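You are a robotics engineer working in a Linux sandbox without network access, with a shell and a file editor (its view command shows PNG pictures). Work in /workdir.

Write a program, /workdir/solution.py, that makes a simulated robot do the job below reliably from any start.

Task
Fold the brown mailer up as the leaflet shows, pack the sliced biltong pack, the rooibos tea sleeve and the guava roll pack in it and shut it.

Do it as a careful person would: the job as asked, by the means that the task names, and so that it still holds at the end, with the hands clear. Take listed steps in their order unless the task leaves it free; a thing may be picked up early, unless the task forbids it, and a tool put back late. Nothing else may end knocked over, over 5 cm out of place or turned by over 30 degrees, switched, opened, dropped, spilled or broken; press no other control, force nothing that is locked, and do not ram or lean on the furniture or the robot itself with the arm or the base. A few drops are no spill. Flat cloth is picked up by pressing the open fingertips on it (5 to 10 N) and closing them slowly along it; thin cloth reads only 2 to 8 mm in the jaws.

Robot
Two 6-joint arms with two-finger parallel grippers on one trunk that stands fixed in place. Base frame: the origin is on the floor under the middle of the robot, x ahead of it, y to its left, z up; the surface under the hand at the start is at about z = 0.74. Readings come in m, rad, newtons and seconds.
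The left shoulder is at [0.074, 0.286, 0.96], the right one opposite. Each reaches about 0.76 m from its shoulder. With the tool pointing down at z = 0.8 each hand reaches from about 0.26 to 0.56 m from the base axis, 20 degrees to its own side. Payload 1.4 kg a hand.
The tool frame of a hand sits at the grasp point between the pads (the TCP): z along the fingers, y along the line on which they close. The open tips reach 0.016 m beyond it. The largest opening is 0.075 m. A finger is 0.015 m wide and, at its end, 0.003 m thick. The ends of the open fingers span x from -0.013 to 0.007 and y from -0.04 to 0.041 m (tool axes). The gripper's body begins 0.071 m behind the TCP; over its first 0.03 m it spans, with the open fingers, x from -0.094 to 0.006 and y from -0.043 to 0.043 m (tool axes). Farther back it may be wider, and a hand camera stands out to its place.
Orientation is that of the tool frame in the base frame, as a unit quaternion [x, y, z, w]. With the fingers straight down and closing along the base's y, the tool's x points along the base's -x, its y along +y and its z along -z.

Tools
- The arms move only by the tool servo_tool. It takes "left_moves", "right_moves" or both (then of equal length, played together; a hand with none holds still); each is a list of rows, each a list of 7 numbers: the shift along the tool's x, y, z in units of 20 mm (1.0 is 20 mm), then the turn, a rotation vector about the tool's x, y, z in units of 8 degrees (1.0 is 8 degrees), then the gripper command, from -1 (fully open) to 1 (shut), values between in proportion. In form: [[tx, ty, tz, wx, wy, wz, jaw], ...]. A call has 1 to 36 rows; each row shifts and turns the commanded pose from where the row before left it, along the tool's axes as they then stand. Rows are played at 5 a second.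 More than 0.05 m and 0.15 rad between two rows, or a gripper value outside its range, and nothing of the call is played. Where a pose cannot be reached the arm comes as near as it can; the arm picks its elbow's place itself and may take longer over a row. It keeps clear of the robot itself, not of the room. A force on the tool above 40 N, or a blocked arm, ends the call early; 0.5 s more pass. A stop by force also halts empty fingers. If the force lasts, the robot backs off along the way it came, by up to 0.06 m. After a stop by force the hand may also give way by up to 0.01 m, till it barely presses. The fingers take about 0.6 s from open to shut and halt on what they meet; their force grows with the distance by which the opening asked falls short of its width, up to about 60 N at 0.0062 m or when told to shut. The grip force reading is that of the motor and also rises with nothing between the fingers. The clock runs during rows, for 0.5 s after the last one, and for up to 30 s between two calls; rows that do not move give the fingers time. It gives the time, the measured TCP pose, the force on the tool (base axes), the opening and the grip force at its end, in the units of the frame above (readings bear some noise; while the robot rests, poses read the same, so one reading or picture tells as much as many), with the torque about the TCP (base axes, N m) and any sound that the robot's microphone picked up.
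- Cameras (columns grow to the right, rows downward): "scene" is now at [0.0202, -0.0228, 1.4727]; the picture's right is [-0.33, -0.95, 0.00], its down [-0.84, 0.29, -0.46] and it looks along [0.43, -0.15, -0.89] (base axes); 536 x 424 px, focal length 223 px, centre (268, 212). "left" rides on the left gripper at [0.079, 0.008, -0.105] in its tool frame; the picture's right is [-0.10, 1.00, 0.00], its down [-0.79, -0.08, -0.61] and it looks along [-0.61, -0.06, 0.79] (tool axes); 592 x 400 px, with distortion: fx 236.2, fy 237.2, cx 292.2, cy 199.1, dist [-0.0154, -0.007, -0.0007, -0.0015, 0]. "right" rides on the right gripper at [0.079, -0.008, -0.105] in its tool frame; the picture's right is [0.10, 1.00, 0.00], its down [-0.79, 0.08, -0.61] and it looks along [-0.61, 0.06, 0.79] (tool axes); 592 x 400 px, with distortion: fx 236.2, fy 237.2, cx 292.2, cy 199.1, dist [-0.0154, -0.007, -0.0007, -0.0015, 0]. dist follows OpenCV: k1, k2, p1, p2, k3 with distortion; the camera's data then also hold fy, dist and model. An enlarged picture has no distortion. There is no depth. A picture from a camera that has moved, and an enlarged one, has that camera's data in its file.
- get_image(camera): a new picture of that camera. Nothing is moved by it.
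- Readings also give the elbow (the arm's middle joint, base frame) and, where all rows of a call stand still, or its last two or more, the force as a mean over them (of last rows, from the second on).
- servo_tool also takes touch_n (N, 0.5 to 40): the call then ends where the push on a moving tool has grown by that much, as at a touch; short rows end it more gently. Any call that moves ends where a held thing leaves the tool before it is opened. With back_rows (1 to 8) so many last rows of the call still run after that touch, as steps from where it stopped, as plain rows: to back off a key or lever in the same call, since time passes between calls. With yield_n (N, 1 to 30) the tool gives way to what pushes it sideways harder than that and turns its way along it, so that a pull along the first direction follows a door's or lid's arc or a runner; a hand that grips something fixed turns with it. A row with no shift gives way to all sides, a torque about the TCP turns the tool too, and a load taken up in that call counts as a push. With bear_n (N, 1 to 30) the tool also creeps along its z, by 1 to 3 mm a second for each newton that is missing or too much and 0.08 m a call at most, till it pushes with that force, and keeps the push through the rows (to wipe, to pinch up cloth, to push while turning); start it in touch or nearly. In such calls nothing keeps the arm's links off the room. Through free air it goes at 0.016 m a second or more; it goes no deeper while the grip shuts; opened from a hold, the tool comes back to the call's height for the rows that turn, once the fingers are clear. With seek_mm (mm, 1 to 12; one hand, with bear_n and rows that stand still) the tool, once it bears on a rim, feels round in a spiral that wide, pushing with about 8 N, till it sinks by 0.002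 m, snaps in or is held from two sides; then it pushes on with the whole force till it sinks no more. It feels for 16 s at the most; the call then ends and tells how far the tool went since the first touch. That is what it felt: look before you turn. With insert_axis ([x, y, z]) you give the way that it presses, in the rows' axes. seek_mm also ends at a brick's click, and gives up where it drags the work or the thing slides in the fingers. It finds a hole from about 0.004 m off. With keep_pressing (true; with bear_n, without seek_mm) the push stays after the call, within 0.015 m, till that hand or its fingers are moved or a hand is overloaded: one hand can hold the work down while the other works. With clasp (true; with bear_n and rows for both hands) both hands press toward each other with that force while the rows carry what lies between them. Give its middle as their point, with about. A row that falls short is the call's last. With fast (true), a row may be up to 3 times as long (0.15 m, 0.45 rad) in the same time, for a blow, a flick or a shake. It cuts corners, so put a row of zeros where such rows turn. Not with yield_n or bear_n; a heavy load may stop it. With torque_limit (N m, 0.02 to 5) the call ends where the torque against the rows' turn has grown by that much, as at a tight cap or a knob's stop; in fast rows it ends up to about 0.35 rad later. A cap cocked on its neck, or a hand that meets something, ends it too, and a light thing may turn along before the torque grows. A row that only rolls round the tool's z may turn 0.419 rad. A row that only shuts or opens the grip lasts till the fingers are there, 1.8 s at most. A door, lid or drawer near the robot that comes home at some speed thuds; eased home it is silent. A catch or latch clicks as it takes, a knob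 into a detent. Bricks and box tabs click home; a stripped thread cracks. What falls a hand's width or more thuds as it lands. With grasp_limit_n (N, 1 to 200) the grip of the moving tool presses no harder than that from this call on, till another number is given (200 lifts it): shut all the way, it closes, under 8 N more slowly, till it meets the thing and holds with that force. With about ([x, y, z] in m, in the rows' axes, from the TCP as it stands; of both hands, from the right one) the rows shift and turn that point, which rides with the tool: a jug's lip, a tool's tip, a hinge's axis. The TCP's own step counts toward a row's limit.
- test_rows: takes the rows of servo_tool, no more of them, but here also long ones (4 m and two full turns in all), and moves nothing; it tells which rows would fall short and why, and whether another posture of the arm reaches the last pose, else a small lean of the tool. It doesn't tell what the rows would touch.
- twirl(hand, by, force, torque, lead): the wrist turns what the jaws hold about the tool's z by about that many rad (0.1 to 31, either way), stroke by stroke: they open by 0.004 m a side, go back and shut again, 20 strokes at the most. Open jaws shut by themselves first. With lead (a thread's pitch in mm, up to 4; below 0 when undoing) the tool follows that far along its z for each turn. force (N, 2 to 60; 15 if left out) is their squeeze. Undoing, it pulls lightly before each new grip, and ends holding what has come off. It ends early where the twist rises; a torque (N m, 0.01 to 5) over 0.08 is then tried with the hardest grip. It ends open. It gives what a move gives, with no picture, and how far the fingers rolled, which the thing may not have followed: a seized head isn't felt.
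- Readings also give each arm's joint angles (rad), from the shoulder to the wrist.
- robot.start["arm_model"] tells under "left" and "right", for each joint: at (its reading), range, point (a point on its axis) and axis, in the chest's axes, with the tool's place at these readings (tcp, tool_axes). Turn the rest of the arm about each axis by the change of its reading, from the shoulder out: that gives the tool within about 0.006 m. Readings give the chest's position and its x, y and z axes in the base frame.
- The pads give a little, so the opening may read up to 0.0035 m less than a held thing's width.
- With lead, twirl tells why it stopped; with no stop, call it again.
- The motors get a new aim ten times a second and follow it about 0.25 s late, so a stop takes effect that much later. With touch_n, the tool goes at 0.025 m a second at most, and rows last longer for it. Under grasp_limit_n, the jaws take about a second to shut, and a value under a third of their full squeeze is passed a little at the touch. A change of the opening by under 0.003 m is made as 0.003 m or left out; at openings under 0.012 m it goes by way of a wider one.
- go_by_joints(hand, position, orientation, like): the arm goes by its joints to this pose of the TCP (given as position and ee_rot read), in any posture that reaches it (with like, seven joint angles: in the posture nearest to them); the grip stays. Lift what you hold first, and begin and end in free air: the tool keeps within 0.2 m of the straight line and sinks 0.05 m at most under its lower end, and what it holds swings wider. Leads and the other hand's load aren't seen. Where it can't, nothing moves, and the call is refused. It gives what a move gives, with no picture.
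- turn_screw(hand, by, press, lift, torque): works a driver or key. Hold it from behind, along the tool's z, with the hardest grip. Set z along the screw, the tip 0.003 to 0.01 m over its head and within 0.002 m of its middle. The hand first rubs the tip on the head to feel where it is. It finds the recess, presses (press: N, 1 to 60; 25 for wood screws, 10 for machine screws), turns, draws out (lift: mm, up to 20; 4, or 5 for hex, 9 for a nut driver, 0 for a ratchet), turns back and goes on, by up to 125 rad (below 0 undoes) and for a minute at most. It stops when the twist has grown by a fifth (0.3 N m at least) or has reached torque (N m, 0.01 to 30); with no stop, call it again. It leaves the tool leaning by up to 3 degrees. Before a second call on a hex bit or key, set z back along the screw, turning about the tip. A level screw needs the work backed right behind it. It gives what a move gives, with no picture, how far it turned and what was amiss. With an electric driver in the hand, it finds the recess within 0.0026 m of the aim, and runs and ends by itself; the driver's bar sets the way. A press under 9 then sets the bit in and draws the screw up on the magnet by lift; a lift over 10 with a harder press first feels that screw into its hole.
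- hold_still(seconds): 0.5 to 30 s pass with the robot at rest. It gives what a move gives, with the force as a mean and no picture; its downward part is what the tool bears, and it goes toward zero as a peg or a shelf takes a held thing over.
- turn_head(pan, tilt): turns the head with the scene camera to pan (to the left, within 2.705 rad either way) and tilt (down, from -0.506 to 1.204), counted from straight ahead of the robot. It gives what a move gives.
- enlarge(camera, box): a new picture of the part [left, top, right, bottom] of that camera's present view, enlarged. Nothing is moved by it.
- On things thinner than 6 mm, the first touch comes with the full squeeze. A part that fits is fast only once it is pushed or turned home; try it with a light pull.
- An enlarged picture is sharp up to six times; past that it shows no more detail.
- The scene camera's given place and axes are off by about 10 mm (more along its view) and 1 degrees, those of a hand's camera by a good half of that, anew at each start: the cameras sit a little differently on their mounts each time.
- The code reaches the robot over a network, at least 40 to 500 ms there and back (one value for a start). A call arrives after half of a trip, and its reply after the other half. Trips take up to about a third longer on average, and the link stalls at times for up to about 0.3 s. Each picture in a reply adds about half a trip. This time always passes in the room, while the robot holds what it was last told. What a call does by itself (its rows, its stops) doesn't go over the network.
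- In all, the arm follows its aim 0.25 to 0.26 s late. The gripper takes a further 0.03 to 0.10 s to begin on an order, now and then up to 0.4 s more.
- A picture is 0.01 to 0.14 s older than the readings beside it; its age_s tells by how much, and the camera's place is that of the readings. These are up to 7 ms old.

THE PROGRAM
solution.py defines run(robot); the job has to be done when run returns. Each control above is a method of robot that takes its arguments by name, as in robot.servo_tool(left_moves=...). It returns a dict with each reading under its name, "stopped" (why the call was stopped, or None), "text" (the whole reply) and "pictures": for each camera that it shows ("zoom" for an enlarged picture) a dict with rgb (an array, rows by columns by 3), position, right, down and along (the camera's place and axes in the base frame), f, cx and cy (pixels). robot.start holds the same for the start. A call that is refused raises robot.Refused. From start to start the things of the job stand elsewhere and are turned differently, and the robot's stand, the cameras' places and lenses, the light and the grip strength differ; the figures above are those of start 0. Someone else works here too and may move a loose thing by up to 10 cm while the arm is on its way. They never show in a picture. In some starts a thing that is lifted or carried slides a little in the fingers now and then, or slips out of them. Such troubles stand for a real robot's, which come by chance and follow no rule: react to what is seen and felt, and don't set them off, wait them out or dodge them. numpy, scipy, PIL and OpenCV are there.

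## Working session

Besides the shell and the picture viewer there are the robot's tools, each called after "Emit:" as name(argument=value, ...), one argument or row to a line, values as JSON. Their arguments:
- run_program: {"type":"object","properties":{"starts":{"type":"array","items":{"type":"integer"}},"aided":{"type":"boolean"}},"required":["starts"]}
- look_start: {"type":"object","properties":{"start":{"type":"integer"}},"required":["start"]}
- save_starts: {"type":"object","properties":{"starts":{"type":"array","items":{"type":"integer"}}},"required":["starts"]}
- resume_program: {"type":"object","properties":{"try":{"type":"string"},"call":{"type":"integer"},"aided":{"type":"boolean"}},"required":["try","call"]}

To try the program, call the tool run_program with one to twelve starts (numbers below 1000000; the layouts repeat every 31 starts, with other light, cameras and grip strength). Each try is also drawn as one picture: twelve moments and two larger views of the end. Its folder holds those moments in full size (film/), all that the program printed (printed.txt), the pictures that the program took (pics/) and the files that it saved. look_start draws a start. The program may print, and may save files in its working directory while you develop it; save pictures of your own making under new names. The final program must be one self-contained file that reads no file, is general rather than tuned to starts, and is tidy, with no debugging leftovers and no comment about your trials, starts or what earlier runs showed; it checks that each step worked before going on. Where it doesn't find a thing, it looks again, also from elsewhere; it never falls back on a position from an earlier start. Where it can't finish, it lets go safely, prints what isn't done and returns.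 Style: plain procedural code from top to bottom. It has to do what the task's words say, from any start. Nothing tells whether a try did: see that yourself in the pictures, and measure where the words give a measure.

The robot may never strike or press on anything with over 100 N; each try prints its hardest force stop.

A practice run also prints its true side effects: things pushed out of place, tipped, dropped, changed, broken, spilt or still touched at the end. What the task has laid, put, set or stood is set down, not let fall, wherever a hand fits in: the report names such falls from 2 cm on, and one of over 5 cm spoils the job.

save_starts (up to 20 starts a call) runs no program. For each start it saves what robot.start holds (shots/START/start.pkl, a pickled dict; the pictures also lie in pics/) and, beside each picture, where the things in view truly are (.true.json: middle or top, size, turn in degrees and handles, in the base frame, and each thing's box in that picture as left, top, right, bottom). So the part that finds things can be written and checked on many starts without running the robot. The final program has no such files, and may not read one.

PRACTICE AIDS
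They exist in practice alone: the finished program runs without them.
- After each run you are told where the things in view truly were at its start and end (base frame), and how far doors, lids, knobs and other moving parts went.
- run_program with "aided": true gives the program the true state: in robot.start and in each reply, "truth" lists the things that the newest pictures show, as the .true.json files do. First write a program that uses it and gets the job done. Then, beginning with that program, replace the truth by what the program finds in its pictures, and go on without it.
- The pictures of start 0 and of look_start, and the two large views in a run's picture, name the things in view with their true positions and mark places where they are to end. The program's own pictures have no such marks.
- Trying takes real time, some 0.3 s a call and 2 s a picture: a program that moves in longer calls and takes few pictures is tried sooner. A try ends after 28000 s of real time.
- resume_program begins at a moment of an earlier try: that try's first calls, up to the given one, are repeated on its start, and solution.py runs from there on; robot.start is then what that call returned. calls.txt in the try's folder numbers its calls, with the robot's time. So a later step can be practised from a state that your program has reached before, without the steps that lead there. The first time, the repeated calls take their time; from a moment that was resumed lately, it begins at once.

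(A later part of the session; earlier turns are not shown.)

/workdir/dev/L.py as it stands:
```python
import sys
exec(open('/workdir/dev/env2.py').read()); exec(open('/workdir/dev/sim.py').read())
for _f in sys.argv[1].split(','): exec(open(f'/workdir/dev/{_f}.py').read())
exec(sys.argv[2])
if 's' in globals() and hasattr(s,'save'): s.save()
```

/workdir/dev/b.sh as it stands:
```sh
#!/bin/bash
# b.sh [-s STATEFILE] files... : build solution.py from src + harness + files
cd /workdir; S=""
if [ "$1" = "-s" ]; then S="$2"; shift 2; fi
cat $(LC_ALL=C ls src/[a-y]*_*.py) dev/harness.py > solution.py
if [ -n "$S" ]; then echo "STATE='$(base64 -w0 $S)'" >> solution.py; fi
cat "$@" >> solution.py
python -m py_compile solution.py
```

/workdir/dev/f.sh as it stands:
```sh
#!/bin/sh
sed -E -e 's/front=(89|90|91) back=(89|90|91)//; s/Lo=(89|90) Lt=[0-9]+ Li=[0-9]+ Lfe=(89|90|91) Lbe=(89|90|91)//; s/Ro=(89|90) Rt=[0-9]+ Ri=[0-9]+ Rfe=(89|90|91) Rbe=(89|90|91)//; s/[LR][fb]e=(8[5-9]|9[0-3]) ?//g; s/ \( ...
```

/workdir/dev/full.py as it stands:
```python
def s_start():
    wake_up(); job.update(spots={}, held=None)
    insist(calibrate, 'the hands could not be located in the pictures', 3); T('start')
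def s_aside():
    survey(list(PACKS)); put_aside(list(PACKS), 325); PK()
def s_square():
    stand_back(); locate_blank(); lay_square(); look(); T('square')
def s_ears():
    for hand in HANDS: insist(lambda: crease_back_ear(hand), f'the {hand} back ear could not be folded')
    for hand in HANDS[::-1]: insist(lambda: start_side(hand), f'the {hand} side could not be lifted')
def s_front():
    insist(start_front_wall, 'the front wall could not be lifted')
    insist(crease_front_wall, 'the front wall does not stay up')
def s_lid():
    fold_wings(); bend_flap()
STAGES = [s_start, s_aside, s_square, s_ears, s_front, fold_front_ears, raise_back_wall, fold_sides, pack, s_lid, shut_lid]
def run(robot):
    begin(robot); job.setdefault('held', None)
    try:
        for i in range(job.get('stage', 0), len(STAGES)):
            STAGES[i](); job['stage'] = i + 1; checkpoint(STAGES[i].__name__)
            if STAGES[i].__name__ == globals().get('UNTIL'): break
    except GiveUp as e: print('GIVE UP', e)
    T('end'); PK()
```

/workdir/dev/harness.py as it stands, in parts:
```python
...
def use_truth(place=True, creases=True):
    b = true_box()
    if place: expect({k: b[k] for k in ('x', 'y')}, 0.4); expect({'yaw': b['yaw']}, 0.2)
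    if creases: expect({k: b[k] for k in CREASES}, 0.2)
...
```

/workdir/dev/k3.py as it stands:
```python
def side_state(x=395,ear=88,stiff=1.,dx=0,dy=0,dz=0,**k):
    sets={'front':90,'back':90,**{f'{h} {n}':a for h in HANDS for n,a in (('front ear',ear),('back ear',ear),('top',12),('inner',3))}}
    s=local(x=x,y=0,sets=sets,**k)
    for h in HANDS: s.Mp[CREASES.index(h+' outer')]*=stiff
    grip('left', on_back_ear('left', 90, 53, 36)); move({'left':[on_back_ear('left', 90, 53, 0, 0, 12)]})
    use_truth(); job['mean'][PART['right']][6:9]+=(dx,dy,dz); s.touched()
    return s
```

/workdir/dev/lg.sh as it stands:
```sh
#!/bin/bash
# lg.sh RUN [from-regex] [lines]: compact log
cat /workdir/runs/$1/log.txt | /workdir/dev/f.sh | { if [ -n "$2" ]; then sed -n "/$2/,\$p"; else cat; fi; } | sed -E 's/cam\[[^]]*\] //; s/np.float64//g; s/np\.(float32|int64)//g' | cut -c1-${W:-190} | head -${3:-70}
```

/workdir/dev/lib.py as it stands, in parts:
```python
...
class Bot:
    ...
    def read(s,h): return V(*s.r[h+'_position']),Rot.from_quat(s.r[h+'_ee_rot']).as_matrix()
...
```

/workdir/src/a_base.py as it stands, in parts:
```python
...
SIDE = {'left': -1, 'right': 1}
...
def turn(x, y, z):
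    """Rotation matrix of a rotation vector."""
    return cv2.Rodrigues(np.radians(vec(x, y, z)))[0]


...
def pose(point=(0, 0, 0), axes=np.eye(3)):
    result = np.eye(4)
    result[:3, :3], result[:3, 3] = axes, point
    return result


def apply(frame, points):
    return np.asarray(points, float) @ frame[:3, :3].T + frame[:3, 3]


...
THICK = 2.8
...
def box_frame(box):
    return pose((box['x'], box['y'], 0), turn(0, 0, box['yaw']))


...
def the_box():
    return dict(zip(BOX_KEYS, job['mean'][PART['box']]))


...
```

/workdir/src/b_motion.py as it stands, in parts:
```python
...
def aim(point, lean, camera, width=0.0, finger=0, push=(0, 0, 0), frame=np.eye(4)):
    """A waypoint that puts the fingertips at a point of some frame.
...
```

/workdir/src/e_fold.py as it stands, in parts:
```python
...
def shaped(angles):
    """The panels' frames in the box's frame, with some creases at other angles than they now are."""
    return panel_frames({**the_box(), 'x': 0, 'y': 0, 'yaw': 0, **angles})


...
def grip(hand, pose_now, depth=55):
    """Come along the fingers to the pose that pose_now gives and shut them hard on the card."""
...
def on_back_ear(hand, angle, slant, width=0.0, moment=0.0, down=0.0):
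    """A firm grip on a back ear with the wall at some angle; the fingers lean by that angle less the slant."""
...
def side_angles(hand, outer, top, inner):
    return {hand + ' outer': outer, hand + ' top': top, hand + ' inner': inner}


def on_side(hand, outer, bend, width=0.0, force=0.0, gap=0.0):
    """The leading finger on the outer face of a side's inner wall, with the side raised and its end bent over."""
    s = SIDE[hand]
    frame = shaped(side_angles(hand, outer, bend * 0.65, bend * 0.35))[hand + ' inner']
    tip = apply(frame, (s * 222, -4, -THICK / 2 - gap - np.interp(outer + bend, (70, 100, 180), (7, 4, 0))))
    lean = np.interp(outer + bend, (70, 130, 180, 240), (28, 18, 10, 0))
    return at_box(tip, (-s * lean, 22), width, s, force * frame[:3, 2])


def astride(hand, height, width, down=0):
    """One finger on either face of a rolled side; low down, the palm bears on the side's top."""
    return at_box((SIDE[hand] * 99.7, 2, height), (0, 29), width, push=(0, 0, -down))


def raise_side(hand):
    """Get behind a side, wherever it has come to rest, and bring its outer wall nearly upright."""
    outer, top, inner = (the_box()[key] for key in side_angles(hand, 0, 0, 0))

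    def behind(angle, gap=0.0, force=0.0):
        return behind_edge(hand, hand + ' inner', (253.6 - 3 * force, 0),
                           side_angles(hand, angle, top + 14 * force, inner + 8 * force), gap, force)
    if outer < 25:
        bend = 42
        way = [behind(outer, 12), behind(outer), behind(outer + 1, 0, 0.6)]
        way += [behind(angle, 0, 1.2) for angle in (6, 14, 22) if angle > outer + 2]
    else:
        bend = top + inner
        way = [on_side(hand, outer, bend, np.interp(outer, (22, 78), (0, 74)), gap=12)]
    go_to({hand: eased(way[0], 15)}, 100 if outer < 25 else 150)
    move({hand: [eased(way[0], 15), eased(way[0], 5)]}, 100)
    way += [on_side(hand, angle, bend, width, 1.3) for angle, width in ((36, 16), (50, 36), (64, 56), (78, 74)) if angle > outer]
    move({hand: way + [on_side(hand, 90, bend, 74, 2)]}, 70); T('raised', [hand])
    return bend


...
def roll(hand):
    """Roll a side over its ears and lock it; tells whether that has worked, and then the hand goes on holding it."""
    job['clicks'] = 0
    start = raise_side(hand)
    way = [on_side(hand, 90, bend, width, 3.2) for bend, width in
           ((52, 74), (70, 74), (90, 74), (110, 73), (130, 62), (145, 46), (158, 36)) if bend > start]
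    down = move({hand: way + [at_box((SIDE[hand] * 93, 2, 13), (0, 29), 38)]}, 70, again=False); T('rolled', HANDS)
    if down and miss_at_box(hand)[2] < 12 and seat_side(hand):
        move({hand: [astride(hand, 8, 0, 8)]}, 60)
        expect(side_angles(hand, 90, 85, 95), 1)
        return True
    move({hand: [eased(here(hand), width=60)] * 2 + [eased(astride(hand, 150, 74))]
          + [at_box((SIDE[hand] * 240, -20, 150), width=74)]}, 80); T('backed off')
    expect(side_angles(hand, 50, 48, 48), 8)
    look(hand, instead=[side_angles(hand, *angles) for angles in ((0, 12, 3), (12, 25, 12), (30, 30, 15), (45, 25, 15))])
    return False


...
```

```bash
cd /workdir && python - <<'EOF'
s=open('src/e_fold.py').read()
a=s.index("def on_side"); b=s.index("def astride")
s=s[:a]+'''def on_side(hand, outer, bend, width=0.0, force=0.0, gap=0.0):
    """The leading finger on the outer face of a side's inner wall, with the side raised and its end bent over.

    The hand leans so far that its other finger gets behind the outer wall and brings that along.
    """
    s = SIDE[hand]
    frame = shaped(side_angles(hand, outer, bend * 0.65, bend * 0.35))[hand + ' inner']
    tip = apply(frame, (s * 228, -4, -THICK / 2 - gap - np.interp(outer + bend, (70, 100, 180), (7, 4, 0))))
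    lean = np.interp(outer + bend, (70, 110, 160, 180, 220, 245), (30, 40, 40, 32, 12, 0))
    return aim((0, 0, 0), (0, 22), 270, width, s, force * turn(0, -s * lean, 0) @ frame[:3, 2],
               box_frame(the_box()) @ pose(tip, turn(0, s * lean, 0)))


'''+s[b:]
s=s.replace("((52, 74), (70, 74), (90, 74), (110, 73), (130, 62), (145, 46), (158, 36))","((52, 74), (70, 72), (90, 66), (110, 58), (130, 48), (145, 41), (158, 38))")
s=s.replace("((36, 16), (50, 36), (64, 56), (78, 74))","((36, 24), (50, 50), (64, 74), (78, 74))")
open('src/e_fold.py','w').write(s)
s=open('dev/k3.py').read()
s=s.replace("grip('left', on_back_ear('left', 90, 53, 36))","grip('left', lambda: on_back_ear('left', 90, 53, 36))")
s+='''
def look(*a,**k): use_truth()
'''
open('dev/k3.py','w').write(s)
EOF
python dev/L.py k3 "
s=side_state(stiff=1.3)
B=np.linalg.inv(box_frame(the_box()))
for o,b,w in ((36,42,24),(50,42,50),(64,42,74),(78,42,74),(90,42,74),(90,52, 74), (90,70, 72), (90,90, 66), (90,110, 58), (90,130, 48), (90,145, 41), (90,158, 38)):
    F=on_side('right',o,b,w)[0]; print(o,b,apply(B@F,(0,w/2,16)),apply(B@F,(0,-w/2,16)),round(joints_for('right',F)[1]),round(joints_for('left',on_side('left',o,b,w)[0])[1]))
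stepwise(); roll('right')
" 2>&1 | dev/f.sh | cut -c1-200
```

```text
[4] pinched (396,-0,-90.0) front=90 back=88 Lt=12 Li=3 Rt=12 Ri=3 | l tip[-100. 39.1 28.9] e[-0. 0.1 -0.9] F[-2.1 -4. 1.8] w3.1
 L:body>lid:0 L:pad>Lbackear:59
36 42 [182.2 -4. 92.8] [202.5 -4. 80.1] 44 43
50 42 [156.3 -4. 109.1] [197. -4. 80.1] 43 43
64 42 [127.6 -4. 118.5] [185.2 -4. 71.9] 42 42
78 42 [ 98. -4. 120.6] [154.7 -4. 73. ] 42 42
90 42 [ 72.9 -4. 116.5] [129.6 -4. 68.9] 42 42
90 52 [ 66.1 -4. 110.4] [122.8 -4. 62.8] 42 42
90 70 [57. -4. 96.9] [112.2 -4. 50.6] 42 42
90 90 [52.5 -4. 79.5] [108.5 -4. 44.5] 45 45
90 110 [54.1 -4. 62.7] [107.9 -4. 41. ] 50 50
90 130 [61.1 -4. 47.4] [108.1 -4. 37.5] 55 55
90 145 [69.5 -4. 38.1] [110.3 -4. 34.7] 58 58
90 158 [78.4 -4. 32. ] [116.4 -4. 32. ] 60 60
[8] .0 (396,-0,-89.9) lid=-4 Lt=12 Li=3 Rt=12 Ri=3 | r tip[258.3 -0.3 3. ] e[-0.3 -0.3 -0.4] F[1. 1.2 2.5] w-0.0
 L:body>Lwing:0 L:body>lid:1 L:pad>Lbackear:59
[9] .1 (396,-0,-89.7) lid=-5 Lt=12 Li=3 Rt=13 Ri=4 | r tip[248.8 -1.1 10.8] e[0.2 0.3 0.6] F[ 2.1 5.2 -1.3] w-0.0
 L:body>Lwing:1 L:body>lid:1 L:pad>Lbackear:59 R:tip>Rinner:1
[10] .2 (396,-0,-89.8) lid=-6 Lt=12 Li=3 Ro=4 Rt=18 Ri=8 | r tip[241.8 0.2 28.3] e[1.7 0.6 1.3] F[ 3.8 5.4 -1.2] w-0.1
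 L:body>Lwing:1 L:body>lid:1 L:pad>Lbackear:59 R:tip>Rinner:2
[11] .3 (395,0,-90.2) front=90 back=92 lid=-6 Lt=12 Li=3 Ro=10 Rt=26 Ri=13 | r tip[224.9 3.3 51.9] e[0.6 1.4 2.1] F[ 3.7 5.1 -0.8] w-0.1
 L:body>Lwing:1 L:body>lid:1 L:pad>Lbackear:59 R:tip>Rinner:3
[12] .4 (394,1,-90.6) front=90 back=92 lid=-7 Lt=12 Li=3 Ro=17 Rt=27 Ri=14 | r tip[213.8 4.7 67.4] e[-1. 0.8 1.4] F[ 2.6 5.6 -1.3] w-0.1
 L:body>Lwing:0 L:body>lid:1 L:pad>Lbackear:59 R:tip>Rinner:3
[13] .5 (394,1,-91.1) front=90 back=92 lid=-8 Lt=12 Li=3 Ro=24 Rt=26 Ri=14 | r tip[203.5 5.5 80.4] e[-1.4 -0.6 0.1] F[ 1.9 5.8 -1.6] w-0.1
 L:body>lid:2 L:pad>Lbackear:59 Router>Rbackear:1 R:tip>Rinner:2
[14] .6 (393,2,-91.5) front=90 back=92 lid=-8 Lt=12 Li=3 Ro=28 Rt=29 Ri=18 | r tip[198.5 5.5 85.5] e[ 4.1 1.2 -0.8] F[ 2.6 5.5 -1. ] w23.9
 floor>Lbackear:2 floor>Rbackear:1 L:body>lid:2 L:pad>Lbackear:59 Router>Rbackear:1 R:tip>Rinner:3
[15] .7 (393,2,-91.5) front=90 back=92 lid=-8 Lt=12 Li=3 Ro=42 Rt=31 Ri=21 | r tip[181. 5.9 94.8] e[2.3 2. 0.2] F[ 3.2 5.8 -0.7] w49.9
 floor>Lbackear:2 floor>Rbackear:1 L:body>lid:2 L:pad>Lbackear:59 Router>Rbackear:1 R:tip>Rinner:3
[16] .8 (393,2,-91.6) front=90 back=92 lid=-8 Lt=12 Li=3 Ro=57 Rt=31 Ri=21 | r tip[159.2 6.3 96.8] e[0.9 2.7 1.6] F[3.1 0.4 4.7] w73.9
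 floor>Lbackear:2 floor>Rbackear:1 L:body>lid:2 L:pad>Lbackear:59 Router>Rbackear:1 R:tip>Rinner:3
[17] .9 (393,2,-91.6) front=90 back=92 lid=-8 Lt=12 Li=3 Ro=71 Rt=31 Ri=20 | r tip[128.9 6.2 98.8] e[0.6 3.4 1.9] F[2.9 0.6 5. ] w74.0
 floor>Lbackear:2 floor>Rbackear:2 L:body>lid:2 L:pad>Lbackear:59 Router>Rbackear:1 R:tip>Rinner:2
[18] .10 (393,2,-91.6) front=90 back=92 lid=-8 Lt=12 Li=3 Ro=83 Rt=31 Ri=21 Rw=-2 | r tip[103.5 6.1 94.5] e[0.3 3.9 1.7] F[ 3.8 -4.4 3.5] w74.0
 floor>Lbackear:2 floor>Rbackear:2 L:body>lid:2 L:pad>Lbackear:59 Router>Rbackear:1 Rwing>Rinner:2 R:tip>Rinner:3
[18] raised (393,2,-91.6) front=90 back=92 lid=-8 Lt=12 Li=3 Ro=83 Rt=31 Ri=21 Rw=-2 | r tip[103.5 6.1 94.5] e[0.3 3.9 1.7] F[ 3.8 -4.4 3.5] w74.0
[19] .0 (393,2,-91.6) front=90 back=92 lid=-8 Lt=12 Li=3 Ro=84 Rt=36 Ri=24 Rw=-2 | r tip[96.4 5.9 88. ] e[-0. 3.9 1.3] F[2.8 1.5 5.8] w74.0
 floor>Lbackear:1 floor>Rbackear:1 L:body>lid:1 L:pad>Lbackear:59 Router>Rbackear:0 Rwing>Rinner:2 R:pad>Rinner:3 R:tip>Rinner:3
[20] .1 (393,2,-91.6) front=90 back=92 lid=-8 Lt=12 Li=3 Ro=84 Rt=50 Ri=28 Rw=-3 | r tip[87.5 5.4 74.5] e[0.9 3.8 0.7] F[2.3 1.5 6.4] w72.0
 floor>Lbackear:1 floor>Rbackear:1 L:body>lid:1 L:pad>Lbackear:59 Router>Rbackear:0 Rwing>Rinner:3 R:pad>Rinner:3 R:tip>Rinner:0
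[21] .2 (393,2,-91.5) front=90 back=92 lid=-8 Lt=12 Li=3 Ro=83 Rt=60 Ri=38 | r tip[84.9 4.9 62.8] e[2.3 3.5 0.8] F[ 3.5 -4.3 5.4] w66.0
 L:body>lid:1 L:pad>Lbackear:59 lid>Rinner:6 Rwing>Rinner:6 R:pad>Rinner:5
[22] .3 (393,2,-91.5) front=90 back=92 lid=-7 Lt=12 Li=3 Ro=82 Rt=67 Ri=49 | r tip[84.9 4.8 52.8] e[1.9 3.4 0.9] F[ 2.7 -4.1 4.8] w58.1
 back>Rinner:9 L:body>lid:1 L:pad>Lbackear:59 lid>Rinner:6 R:pad>Rinner:4 R:pad>Router:1
[23] .4 (393,2,-91.5) front=90 back=92 lid=-7 Lt=12 Li=3 Ro=84 Rt=65 Ri=64 | r tip[86. 5.1 47.7] e[-0.5 3.7 5.1] F[ 2.6 -4.9 6.5] w48.1
 back>Rinner:3 L:body>lid:1 L:pad>Lbackear:59 Rbackear>Rinner:11 Rfrontear>Rinner:4 R:pad>Rinner:7 R:pad>Router:1
[24] .5 (393,2,-91.5) lid=-7 Lt=12 Li=3 Ro=86 Rt=65 Ri=76 | r tip[88.3 5.8 41.9] e[-3.5 4.1 5.4] F[ 1.4 -4.6 5.3] w41.1
 back>Rinner:3 L:body>lid:1 L:pad>Lbackear:59 Rbackear>Rinner:10 Rfrontear>Rinner:5 Router>Rbackear:0 Router>Rfrontear:0 R:pad>Rinner:5 R:pad>Router:1
[25] .6 (393,2,-91.5) lid=-7 Lt=12 Li=3 Ro=87 Rt=66 Ri=86 | r tip[93.6 5.7 37.2] e[-5.5 4. 5.2] F[ 0.7 -4.6 4.4] w38.2
 back>Rinner:4 L:body>lid:1 L:pad>Lbackear:59 Rbackear>Rinner:6 Rfrontear>Rinner:3 R:pad>Rinner:5
[26] .7 (393,2,-91.3) lid=-6 Lt=12 Li=3 Ro=88 Rt=71 Ri=85 | r tip[87.2 11.1 18.8] e[-7.1 4.1 5.7] F[-0.4 0.4 5.4] w38.2
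 back>Rinner:11 L:body>lid:1 L:pad>Lbackear:59 Rbackear>Rinner:6 Rfrontear>Rinner:2 Router>Rbackear:0 Router>Rfrontear:0 R:pad>Rinner:5 R:pad>Router:3
[26] rolled (393,2,-91.3) lid=-6 Lt=12 Li=3 Ro=88 Rt=71 Ri=85 | l tip[-99.8 35.4 24.6] e[-0.8 -3.7 -5. ] F[ 0.3 1. 12.8] w3.1 | r tip[87.2 11.1 18.8] e[-7.1 4.1 5.7] F[-0.4 0.4 5.4] w38.2
[27] squeezed (393,2,-91.1) lid=-6 Lt=12 Li=3 | r tip[100.2 11.4 16.6] e[-1.1 5. 3.4] F[-4.5 4.7 -1. ] w9.2
 back>Rinner:7 back>Rtop:7 L:body>lid:2 L:pad>Lbackear:59 Rbackear>Rinner:12 Rfrontear>Rinner:10 Rinner>Rbackear:3 Rinner>Rfrontear:3 Router>Rbackear:2 Router>Rfrontear:2 R:pad>Rinner:51 R:pad>Router:
[28] .0 (393,2,-91.1) lid=-6 Lt=12 Li=3 | r tip[97.9 11.4 16.8] e[-3.3 4.9 3.7] F[-3.9 4.2 -1.2] w14.3
 back>Rinner:3 back>Rtop:3 L:body>lid:1 L:pad>Lbackear:59 Rbackear>Rinner:12 Rfrontear>Rinner:10 Rinner>Rbackear:4 Rinner>Rfrontear:2 Router>Rbackear:2 Router>Rfrontear:2 R:pad>Rinner:51 R:pad>Router:
[29] .1 (393,2,-91.1) lid=-6 Lt=12 Li=3 | r tip[97.9 11.4 16.8] e[-3.3 4.9 3.7] F[-3.9 4.2 -1.2] w14.3
 back>Rinner:3 L:body>lid:1 L:pad>Lbackear:59 Rbackear>Rinner:1 Rfrontear>Rinner:1 R:pad>Rinner:3 R:pad>Router:2
[30] .2 (393,2,-91.1) lid=-6 Lt=12 Li=3 | r tip[97.9 11.4 16.8] e[-3.3 4.9 3.7] F[-3.9 4.2 -1.2] w14.3
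 back>Rinner:3 L:body>lid:1 L:pad>Lbackear:59 Rbackear>Rinner:1 Rfrontear>Rinner:1 R:pad>Rinner:3 R:pad>Router:2
[31] .3 (393,2,-91.1) lid=-6 Lt=12 Li=3 | r tip[97.9 11.4 16.8] e[-3.3 4.9 3.7] F[-3.9 4.2 -1.2] w14.3
 back>Rinner:3 L:body>lid:1 L:pad>Lbackear:59 Rbackear>Rinner:1 Rfrontear>Rinner:1 R:pad>Rinner:3 R:pad>Router:2
[33] slid (393,2,-91.0) lid=-6 Lt=12 Li=3 | r tip[100.2 11.9 10.6] e[-1.2 5.5 4.5] F[-0.4 -0. 24.4] w9.4
 back>Rinner:4 back>Rtop:15 L:body>lid:1 L:pad>Lbackear:59 Rbackear>Rinner:6 Rfrontear>Rinner:6 Rinner>Rbackear:2 Rinner>Rfrontear:1 Router>Rbackear:1 Router>Rfrontear:1 R:body>Rtop:12 R:pad>Rinner:15
[34] .0 (393,2,-91.1) lid=-7 Lt=12 Li=3 | r tip[97.7 10.5 13. ] e[-3.4 3.9 -0.1] F[-0.3 0.5 -5. ] w14.2
 back>Rinner:9 back>Rtop:15 L:body>lid:2 L:pad>Lbackear:59 Rbackear>Rinner:5 Rfrontear>Rinner:7 Rinner>Rbackear:2 Rinner>Rfrontear:2 Router>Rbackear:1 Router>Rfrontear:1 R:body>Rtop:12 R:pad>Rinner:15
[35] .1 (393,2,-91.1) lid=-7 Lt=12 Li=3 | r tip[97.8 10.5 13.1] e[-3.4 3.9 0. ] F[-0.3 0.4 -4.9] w14.2
 back>Rinner:2 L:body>lid:1 L:pad>Lbackear:59 Rbackear>Rinner:2 Rfrontear>Rinner:1 R:pad>Rinner:3 R:pad>Router:2
[36] .2 (393,2,-91.1) lid=-7 Lt=12 Li=3 | r tip[97.8 10.4 13.2] e[-3.4 3.8 0.1] F[-0.3 0.4 -4.8] w14.2
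 back>Rinner:3 L:body>lid:1 L:pad>Lbackear:59 Rbackear>Rinner:2 Rfrontear>Rinner:1 R:pad>Rinner:3 R:pad>Router:2
[37] .3 (393,2,-91.1) lid=-7 Lt=12 Li=3 | r tip[97.8 10.4 13.3] e[-3.4 3.8 0.2] F[-0.3 0.3 -4.7] w14.2
 back>Rinner:3 L:body>lid:1 L:pad>Lbackear:59 Rbackear>Rinner:2 Rfrontear>Rinner:1 R:pad>Rinner:3 R:pad>Router:2
[39] slid (393,2,-91.0) lid=-6 Lt=12 Li=3 | r tip[100.1 10.5 9.9] e[-1. 4. 3.8] F[-0.5 0.1 24.5] w9.5
 back>Rinner:15 back>Rtop:8 L:body>lid:2 L:pad>Lbackear:59 Rbackear>Rinner:6 Rfrontear>Rinner:7 Rinner>Rbackear:1 Rinner>Rfrontear:1 Router>Rbackear:0 Router>Rfrontear:1 R:body>Rtop:12 R:pad>Rinner:15
[40] .0 (393,2,-91.0) lid=-6 Lt=12 Li=3 | r tip[100.6 9.7 14.5] e[-0.6 3.2 1.4] F[ 0.6 -0.4 -2.9] w14.0
 back>Rtop:4 floor>Rinner:2 L:body>lid:1 L:pad>Lbackear:59 Rbackear>Rinner:5 Rfrontear>Rinner:4 Router>Rbackear:0 Router>Rfrontear:0 R:body>Rtop:12 R:pad>Rinner:14 R:pad>Router:14
[41] .1 (393,1,-90.8) lid=-6 Lt=12 Li=3 | r tip[98.1 9.6 15.1] e[-2.8 3.7 2. ] F[ 0. -0.2 -2.9] w14.2
 back>Rtop:3 floor>Rinner:2 L:body>lid:2 L:pad>Lbackear:59 Rbackear>Rinner:2 Rfrontear>Rinner:1 R:pad>Rinner:2 R:pad>Router:4
[42] .2 (393,1,-90.8) lid=-6 Lt=12 Li=3 | r tip[98.1 9.6 15.2] e[-2.8 3.7 2.1] F[ 0. -0.2 -2.9] w14.2
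 back>Rtop:3 L:body>lid:1 L:pad>Lbackear:59 Rbackear>Rinner:1 Rfrontear>Rinner:1 R:pad>Rinner:2 R:pad>Router:2
[43] .3 (393,1,-90.8) lid=-6 Lt=12 Li=3 | r tip[98. 9.6 15.2] e[-2.8 3.7 2.1] F[ 0. -0.2 -2.9] w14.2
 back>Rtop:3 L:body>lid:1 L:pad>Lbackear:59 Rbackear>Rinner:1 Rfrontear>Rinner:1 R:pad>Rinner:2 R:pad>Router:2
[45] slid (394,1,-90.6) lid=-6 Lt=12 Li=3 | r tip[100.2 10.1 9.7] e[-0.6 4.7 3.6] F[-0.3 0.2 24. ] w9.5
 back>Rtop:3 L:body>Lwing:1 L:body>lid:1 L:pad>Lbackear:59 Rbackear>Rinner:5 Rfrontear>Rinner:4 Router>Rbackear:0 Router>Rfrontear:0 R:body>Rtop:11 R:pad>Rinner:14 R:pad>Router:15
[46] .0 (394,1,-90.6) lid=-6 Lt=12 Li=3 | r tip[97.8 7.2 12. ] e[-2.9 1.9 -1.1] F[-0.6 0.7 -5. ] w14.2
 back>Rtop:4 floor>Rinner:2 L:body>Lwing:1 L:body>lid:1 L:pad>Lbackear:59 Rbackear>Rinner:5 Rfrontear>Rinner:4 Router>Rbackear:0 Router>Rfrontear:0 R:body>Rtop:11 R:pad>Rinner:14 R:pad>Router:14
[47] .1 (394,1,-90.6) lid=-6 Lt=12 Li=3 | r tip[97.8 7.2 12.1] e[-2.9 1.9 -0.9] F[-0.6 0.6 -4.8] w14.2
 back>Rtop:2 L:body>lid:1 L:pad>Lbackear:59 Rbackear>Rinner:2 Rfrontear>Rinner:1 R:pad>Rinner:2 R:pad>Router:2
[48] .2 (394,1,-90.6) lid=-6 Lt=12 Li=3 | r tip[97.8 7.2 12.2] e[-2.9 1.9 -0.9] F[-0.6 0.6 -4.7] w14.2
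 back>Rtop:3 L:body>lid:1 L:pad>Lbackear:59 Rbackear>Rinner:2 Rfrontear>Rinner:1 R:pad>Rinner:2 R:pad>Router:2
[49] .3 (394,1,-90.6) lid=-6 Lt=12 Li=3 | r tip[97.8 7.2 12.2] e[-2.8 1.9 -0.8] F[-0.6 0.6 -4.7] w14.2
 back>Rtop:3 L:body>lid:1 L:pad>Lbackear:59 Rbackear>Rinner:2 Rfrontear>Rinner:1 R:pad>Rinner:2 R:pad>Router:2
[51] slid (394,1,-90.5) lid=-6 Lt=12 Li=3 | r tip[100.2 7.3 9. ] e[-0.3 2.2 3. ] F[-0.1 -0.2 24.7] w9.5
 back>Rtop:5 L:body>Lwing:1 L:body>lid:1 L:pad>Lbackear:59 Rbackear>Rinner:6 Rfrontear>Rinner:6 Router>Rbackear:0 Router>Rfrontear:1 R:body>Rtop:12 R:pad>Rinner:15 R:pad>Router:14
[52] .0 (394,1,-90.5) lid=-6 Lt=12 Li=3 | r tip[100.2 8.2 14.5] e[-0.4 3.1 1.4] F[ 0.7 -0.4 -2.8] w14.0
 back>Rtop:3 floor>Rinner:2 L:body>Lwing:1 L:body>lid:1 L:pad>Lbackear:59 Rbackear>Rinner:5 Rfrontear>Rinner:4 Router>Rbackear:0 Router>Rfrontear:0 R:body>Rtop:12 R:pad>Rinner:14 R:pad>Router:14
[53] .1 (394,1,-90.5) lid=-6 Lt=12 Li=3 | r tip[100.2 8.2 14.5] e[-0.4 3.1 1.4] F[ 0.7 -0.4 -2.8] w14.0
 back>Rtop:3 floor>Rinner:2 L:body>Lwing:1 L:body>lid:1 L:pad>Lbackear:59 Rbackear>Rinner:2 Rfrontear>Rinner:1
[54] .2 (394,1,-90.5) lid=-6 Lt=12 Li=3 | r tip[100.2 8.2 14.5] e[-0.4 3.1 1.4] F[ 0.7 -0.4 -2.8] w14.0
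 back>Rtop:3 floor>Rinner:2 L:body>Lwing:1 L:body>lid:1 L:pad>Lbackear:59 Rbackear>Rinner:2 Rfrontear>Rinner:1
[55] .3 (394,1,-90.5) lid=-6 Lt=12 Li=3 | r tip[100.2 8.2 14.5] e[-0.4 3.1 1.4] F[ 0.6 -0.4 -2.8] w14.0
 back>Rtop:3 floor>Rinner:2 L:body>Lwing:1 L:body>lid:1 L:pad>Lbackear:59 Rbackear>Rinner:2 Rfrontear>Rinner:1
[57] slid (394,1,-90.4) lid=-6 Lt=12 Li=3 | r tip[100.3 8.7 9.2] e[-0.4 3.7 3.1] F[-0.2 0.1 24.1] w9.5
 back>Rtop:4 L:body>Lwing:1 L:body>lid:1 L:pad>Lbackear:59 Rbackear>Rinner:5 Rfrontear>Rinner:3 Router>Rbackear:0 Router>Rfrontear:0 R:body>Rtop:11 R:pad>Rinner:14 R:pad>Router:14
[58] .0 (394,1,-90.4) lid=-6 Lt=12 Li=3 | r tip[100.1 8.6 8.7] e[-0.5 3.6 2.7] F[ 0.6 0. -1.9] w60.0
 back>Rinner:0 back>Rtop:3 floor>Rinner:2 L:body>Lwing:1 L:body>lid:1 L:pad>Lbackear:59 Rbackear>Rinner:4 Rfrontear>Rinner:4 Router>Rbackear:0 Router>Rfrontear:0 R:body>Rtop:16 R:pad>Rinner:14 R:pad>R
[59] .1 (394,1,-90.4) lid=-6 Lt=12 Li=3 | r tip[100.1 8.7 8.9] e[-0.5 3.7 2.8] F[ 0.6 -0. -1.8] w60.0
 back>Rtop:3 floor>Rinner:2 L:body>Lwing:1 L:body>lid:1 L:pad>Lbackear:59 Rbackear>Rinner:2 Rfrontear>Rinner:1 R:body>Rtop:1
[60] .2 (394,1,-90.4) lid=-6 Lt=12 Li=3 | r tip[102. 6.2 151.6] e[1.3 1.4 1.6] F[ 0.5 0.2 -2.5] w74.0
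 back>Rtop:3 floor>Rinner:2 L:body>Lwing:1 L:body>lid:1 L:pad>Lbackear:59 Rbackear>Rinner:2 Rfrontear>Rinner:1
[61] .3 (394,1,-90.4) lid=-6 Lt=12 Li=3 | r tip[242.2 -16.4 149.6] e[ 1.1 -0.2 -0.4] F[ 1.1 -6.4 -1.3] w74.0
 back>Rtop:2 floor>Rinner:2 L:body>Lwing:1 L:body>lid:1 L:pad>Lbackear:59 Rbackear>Rinner:2 Rfrontear>Rinner:1
[61] backed off (394,1,-90.4) lid=-6 Lt=12 Li=3 
```

```bash
cd /workdir && echo "UNTIL='fold_sides'" > /tmp/u.py && dev/b.sh -s runs/077_start1/state166.pkl dev/full.py /tmp/u.py; sed -n 165,168p runs/077_start1/calls.txt | cut -c1-150
```

```text
165 339.7 s enlarge
166 340.1 s get_image
167 342.1 s servo_tool
168 343.9 s servo_tool
```

Emit:
resume_program(
  try="077_start1",
  call=166,
  aided=true,
)

```text
start 1: the program ran to its end; ended at 395 s after 23 calls; force stops 0; side effects: home parcel left back ear is still touched; home parcel left dust is still touched; picture: runs/078_start1/film.png
truly, at the start (base frame, m): brown mailer middle [0.389, 0.039, 0.741], turned -75.0 degrees; sliced biltong pack middle [0.335, 0.503, 0.748], turned -155.0 degrees; brown mailer inside top [0.393, 0.04, 0.743], turned -75.0 degrees; rooibos tea sleeve middle [0.583, -0.203, 0.749], turned -106.0 degrees; guava roll pack middle [0.344, -0.294, 0.748], turned 34.0 degrees; brown mailer left outer wall middle [0.352, 0.174, 0.741], turned to 0.0 degrees (shut 90.0, open 0.0); brown mailer left wall top middle [0.342, 0.213, 0.741], turned to 0.0 degrees (shut 90.0, open 0.0); brown mailer right front ear middle [0.329, -0.109, 0.741], turned to -0.0 degrees (shut 90.0, open 0.0); brown mailer right wall top middle [0.436, -0.134, 0.741], turned to 0.0 degrees (shut 90.0, open 0.0); brown mailer right inner wall middle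 [0.447, -0.172, 0.741], turned to 0.0 degrees (shut 90.0, open 0.0); brown mailer left inner wall middle [0.332, 0.251, 0.741], turned to 0.0 degrees (shut 90.0, open 0.0); brown mailer left back ear middle [0.449, 0.188, 0.741], turned to 0.0 degrees (shut 90.0, open 0.0); brown mailer left front ear middle [0.262, 0.137, 0.741], turned to -0.0 degrees (shut 90.0, open 0.0); brown mailer right outer wall middle [0.426, -0.096, 0.741], turned to -0.0 degrees (shut 90.0, open 0.0); brown mailer back wall middle [0.484, 0.065, 0.741], turned to -0.0 degrees (shut 90.0, open 0.0); brown mailer front wall middle [0.295, 0.014, 0.741], turned to 0.0 degrees (shut 90.0, open 0.0)
truly, at the end (base frame, m): brown mailer middle [0.403, -0.043, 0.752], turned -87.0 degrees; sliced biltong pack middle [0.335, 0.503, 0.748], turned -155.0 degrees; brown mailer inside top [0.407, -0.042, 0.754], turned -87.0 degrees; rooibos tea sleeve middle [0.547, -0.414, 0.749], turned -110.0 degrees; guava roll pack middle [0.347, -0.389, 0.748], turned 34.0 degrees; brown mailer left back ear middle [0.431, 0.066, 0.777], turned to 82.2 degrees (shut 90.0, open 0.0); brown mailer left outer wall middle [0.395, 0.096, 0.741], turned to 6.2 degrees (shut 90.0, open 0.0); brown mailer left front ear middle [0.363, 0.053, 0.777], turned to 101.1 degrees (shut 90.0, open 0.0); brown mailer left wall top middle [0.393, 0.136, 0.742], turned to 13.6 degrees (shut 90.0, open 0.0); brown mailer left lid wing middle [0.473, 0.094, 0.87], turned to -6.2 degrees (shut 90.0, open 0.0); brown mailer back wall middle [0.465, -0.035, 0.789], turned to 89.4 degrees (shut 90.0, open 0.0); brown mailer right wall top middle [0.411, -0.185, 0.829], turned to 30.1 degrees (shut 90.0, open 0.0); brown mailer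 left inner wall middle [0.391, 0.174, 0.753], turned to 2.3 degrees (shut 90.0, open 0.0); brown mailer right inner wall middle [0.41, -0.152, 0.847], turned to 66.5 degrees (shut 90.0, open 0.0); brown mailer front wall middle [0.342, -0.043, 0.788], turned to 89.9 degrees (shut 90.0, open 0.0); brown mailer lid middle [0.477, -0.025, 0.883], turned to -11.1 degrees (shut 90.0, open 0.0)
truly, parts that move: brown mailer left outer wall turns from 90 (shut) to 0 (open) degrees: 0 at the start, 0 to 6.2 on the way, 6.2 at the end; brown mailer left wall top turns from 90 (shut) to 0 (open) degrees: 0 at the start, 0 to 38.8 on the way, 13.6 at the end; brown mailer right front ear turns from 90 (shut) to 0 (open) degrees: -0 at the start, -77.2 to 172.1 on the way, 89.6 at the end; brown mailer right wall top turns from 90 (shut) to 0 (open) degrees: 0 at the start, 0 to 69.3 on the way, 30.1 at the end; brown mailer right inner wall turns from 90 (shut) to 0 (open) degrees: 0 at the start, 0 to 111.7 on the way, 66.5 at the end; brown mailer left inner wall turns from 90 (shut) to 0 (open) degrees: 0 at the start, 0 to 16.6 on the way, 2.3 at the end; brown mailer left back ear turns from 90 (shut) to 0 (open) degrees: 0 at the start, 0 to 172 on the way, 82.2 at the end; brown mailer left front ear turns from 90 (shut) to 0 (open) degrees: -0 at the start, -77.2 to 172 on the way, 101.1 at the end
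```

```bash
cd /workdir; W=260 dev/lg.sh 078_start1 "" 40
```

```text
[169] raised (399,-10,-91.0) front=90 back=92 lid=-14 Lt=14 Li=2 Lfe=102 Lw=-2 Ro=78 Rt=47 Ri=12 Rfe=95 | r tip[90.8 -6.5 93.6] e[-1.5 1.5 0.9] F[ 2.5 -1.3 2.2] w73.6
[170] rolled (400,-10,-90.8) lid=-14 Lt=14 Li=2 Lfe=102 Lw=-2 | l tip[-109.9 31.4 29.2] e[ 0.9 -1.9 -0.6] F[ 0.5 -1.8 15.4] w2.1 | r tip[79.6 -2. 15.8] e[-4.2 1.3 2.8] F[0.2 0.3 2.3] w37.6
[171] squeezed (400,-10,-90.9) lid=-14 Lt=14 Li=2 Lfe=102 Lw=-2 | r tip[90.9 -0.6 15.5] e[-0.1 2.5 2.4] F[-1.3 1.2 0.3] w8.5
[174] slid (400,-10,-90.9) lid=-14 Lt=14 Li=2 Lfe=102 Lw=-2 | r tip[90.3 -7.7 6.7] e[-0.4 -4.3 0.9] F[ 1. -1.5 24.8] w9.1
[177] slid (400,-10,-91.1) lid=-14 Lt=14 Li=2 Lfe=102 Lw=-2 | r tip[89.9 -7.2 6.8] e[-0.8 -4.2 1. ] F[ 0.8 -1.3 24.5] w9.1
[180] slid (400,-9,-91.2) lid=-14 Lt=14 Li=2 Lfe=101 | r tip[91.3 -6.6 7.2] e[-0.4 -3.7 1.3] F[-0.1 -2.3 24.5] w8.8
[183] slid (400,-9,-91.2) lid=-14 Lt=14 Li=2 Lfe=101 | r tip[90.9 -6.3 7.4] e[-0.8 -3.4 1.5] F[ 0.1 -2.3 23.3] w9.0
[186] slid (400,-9,-91.2) lid=-14 Lt=14 Li=2 Lfe=101 | r tip[90.5 -6. 7.3] e[-1.2 -3.2 1.4] F[ 0.9 -1.9 24.9] w9.0
[187] backed off (403,-43,-86.7) tilt(6, 11) lid=-11 Lo=6 Lt=14 Li=2 Lfe=101 Lbe=82 Lw=-6 
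 look [-310, -232, -37, 23] card 578 bare 0.071
 obs[189] s BAD 386/1273 box[ 7.1 -9.6 4.4] Lt=13 Li=3 Lfe=94 Ro=45 Rt=28 Ri=18 Rfe=94
 obs[189] r ok 273/659 box[ 3.1 -5.4 5.6] Lt=13 Li=3 Lfe=94 Ro=43 Rt=25 Ri=15 Rfe=94
 ERR [-5.5 36.6 1.7] Lo:0/6 Lfe:94/101 Lbe:88/82 Lw:-0/-6 Ro:43/90 Rt:25/30 Ri:15/66 Rfe:94/90
GIVE UP dev: belief is off
[189] end (403,-43,-86.6) tilt(6, 11) lid=-11 Lo=6 Lt=14 Li=2 Lfe=101 Lbe=82 Lw=-6 
 sli[-549.1 -35.5 8. ] -68/0 roo[378.9 121.8 9. ] -23/0 gua[342.1 -76.4 8. ] -59/0
```

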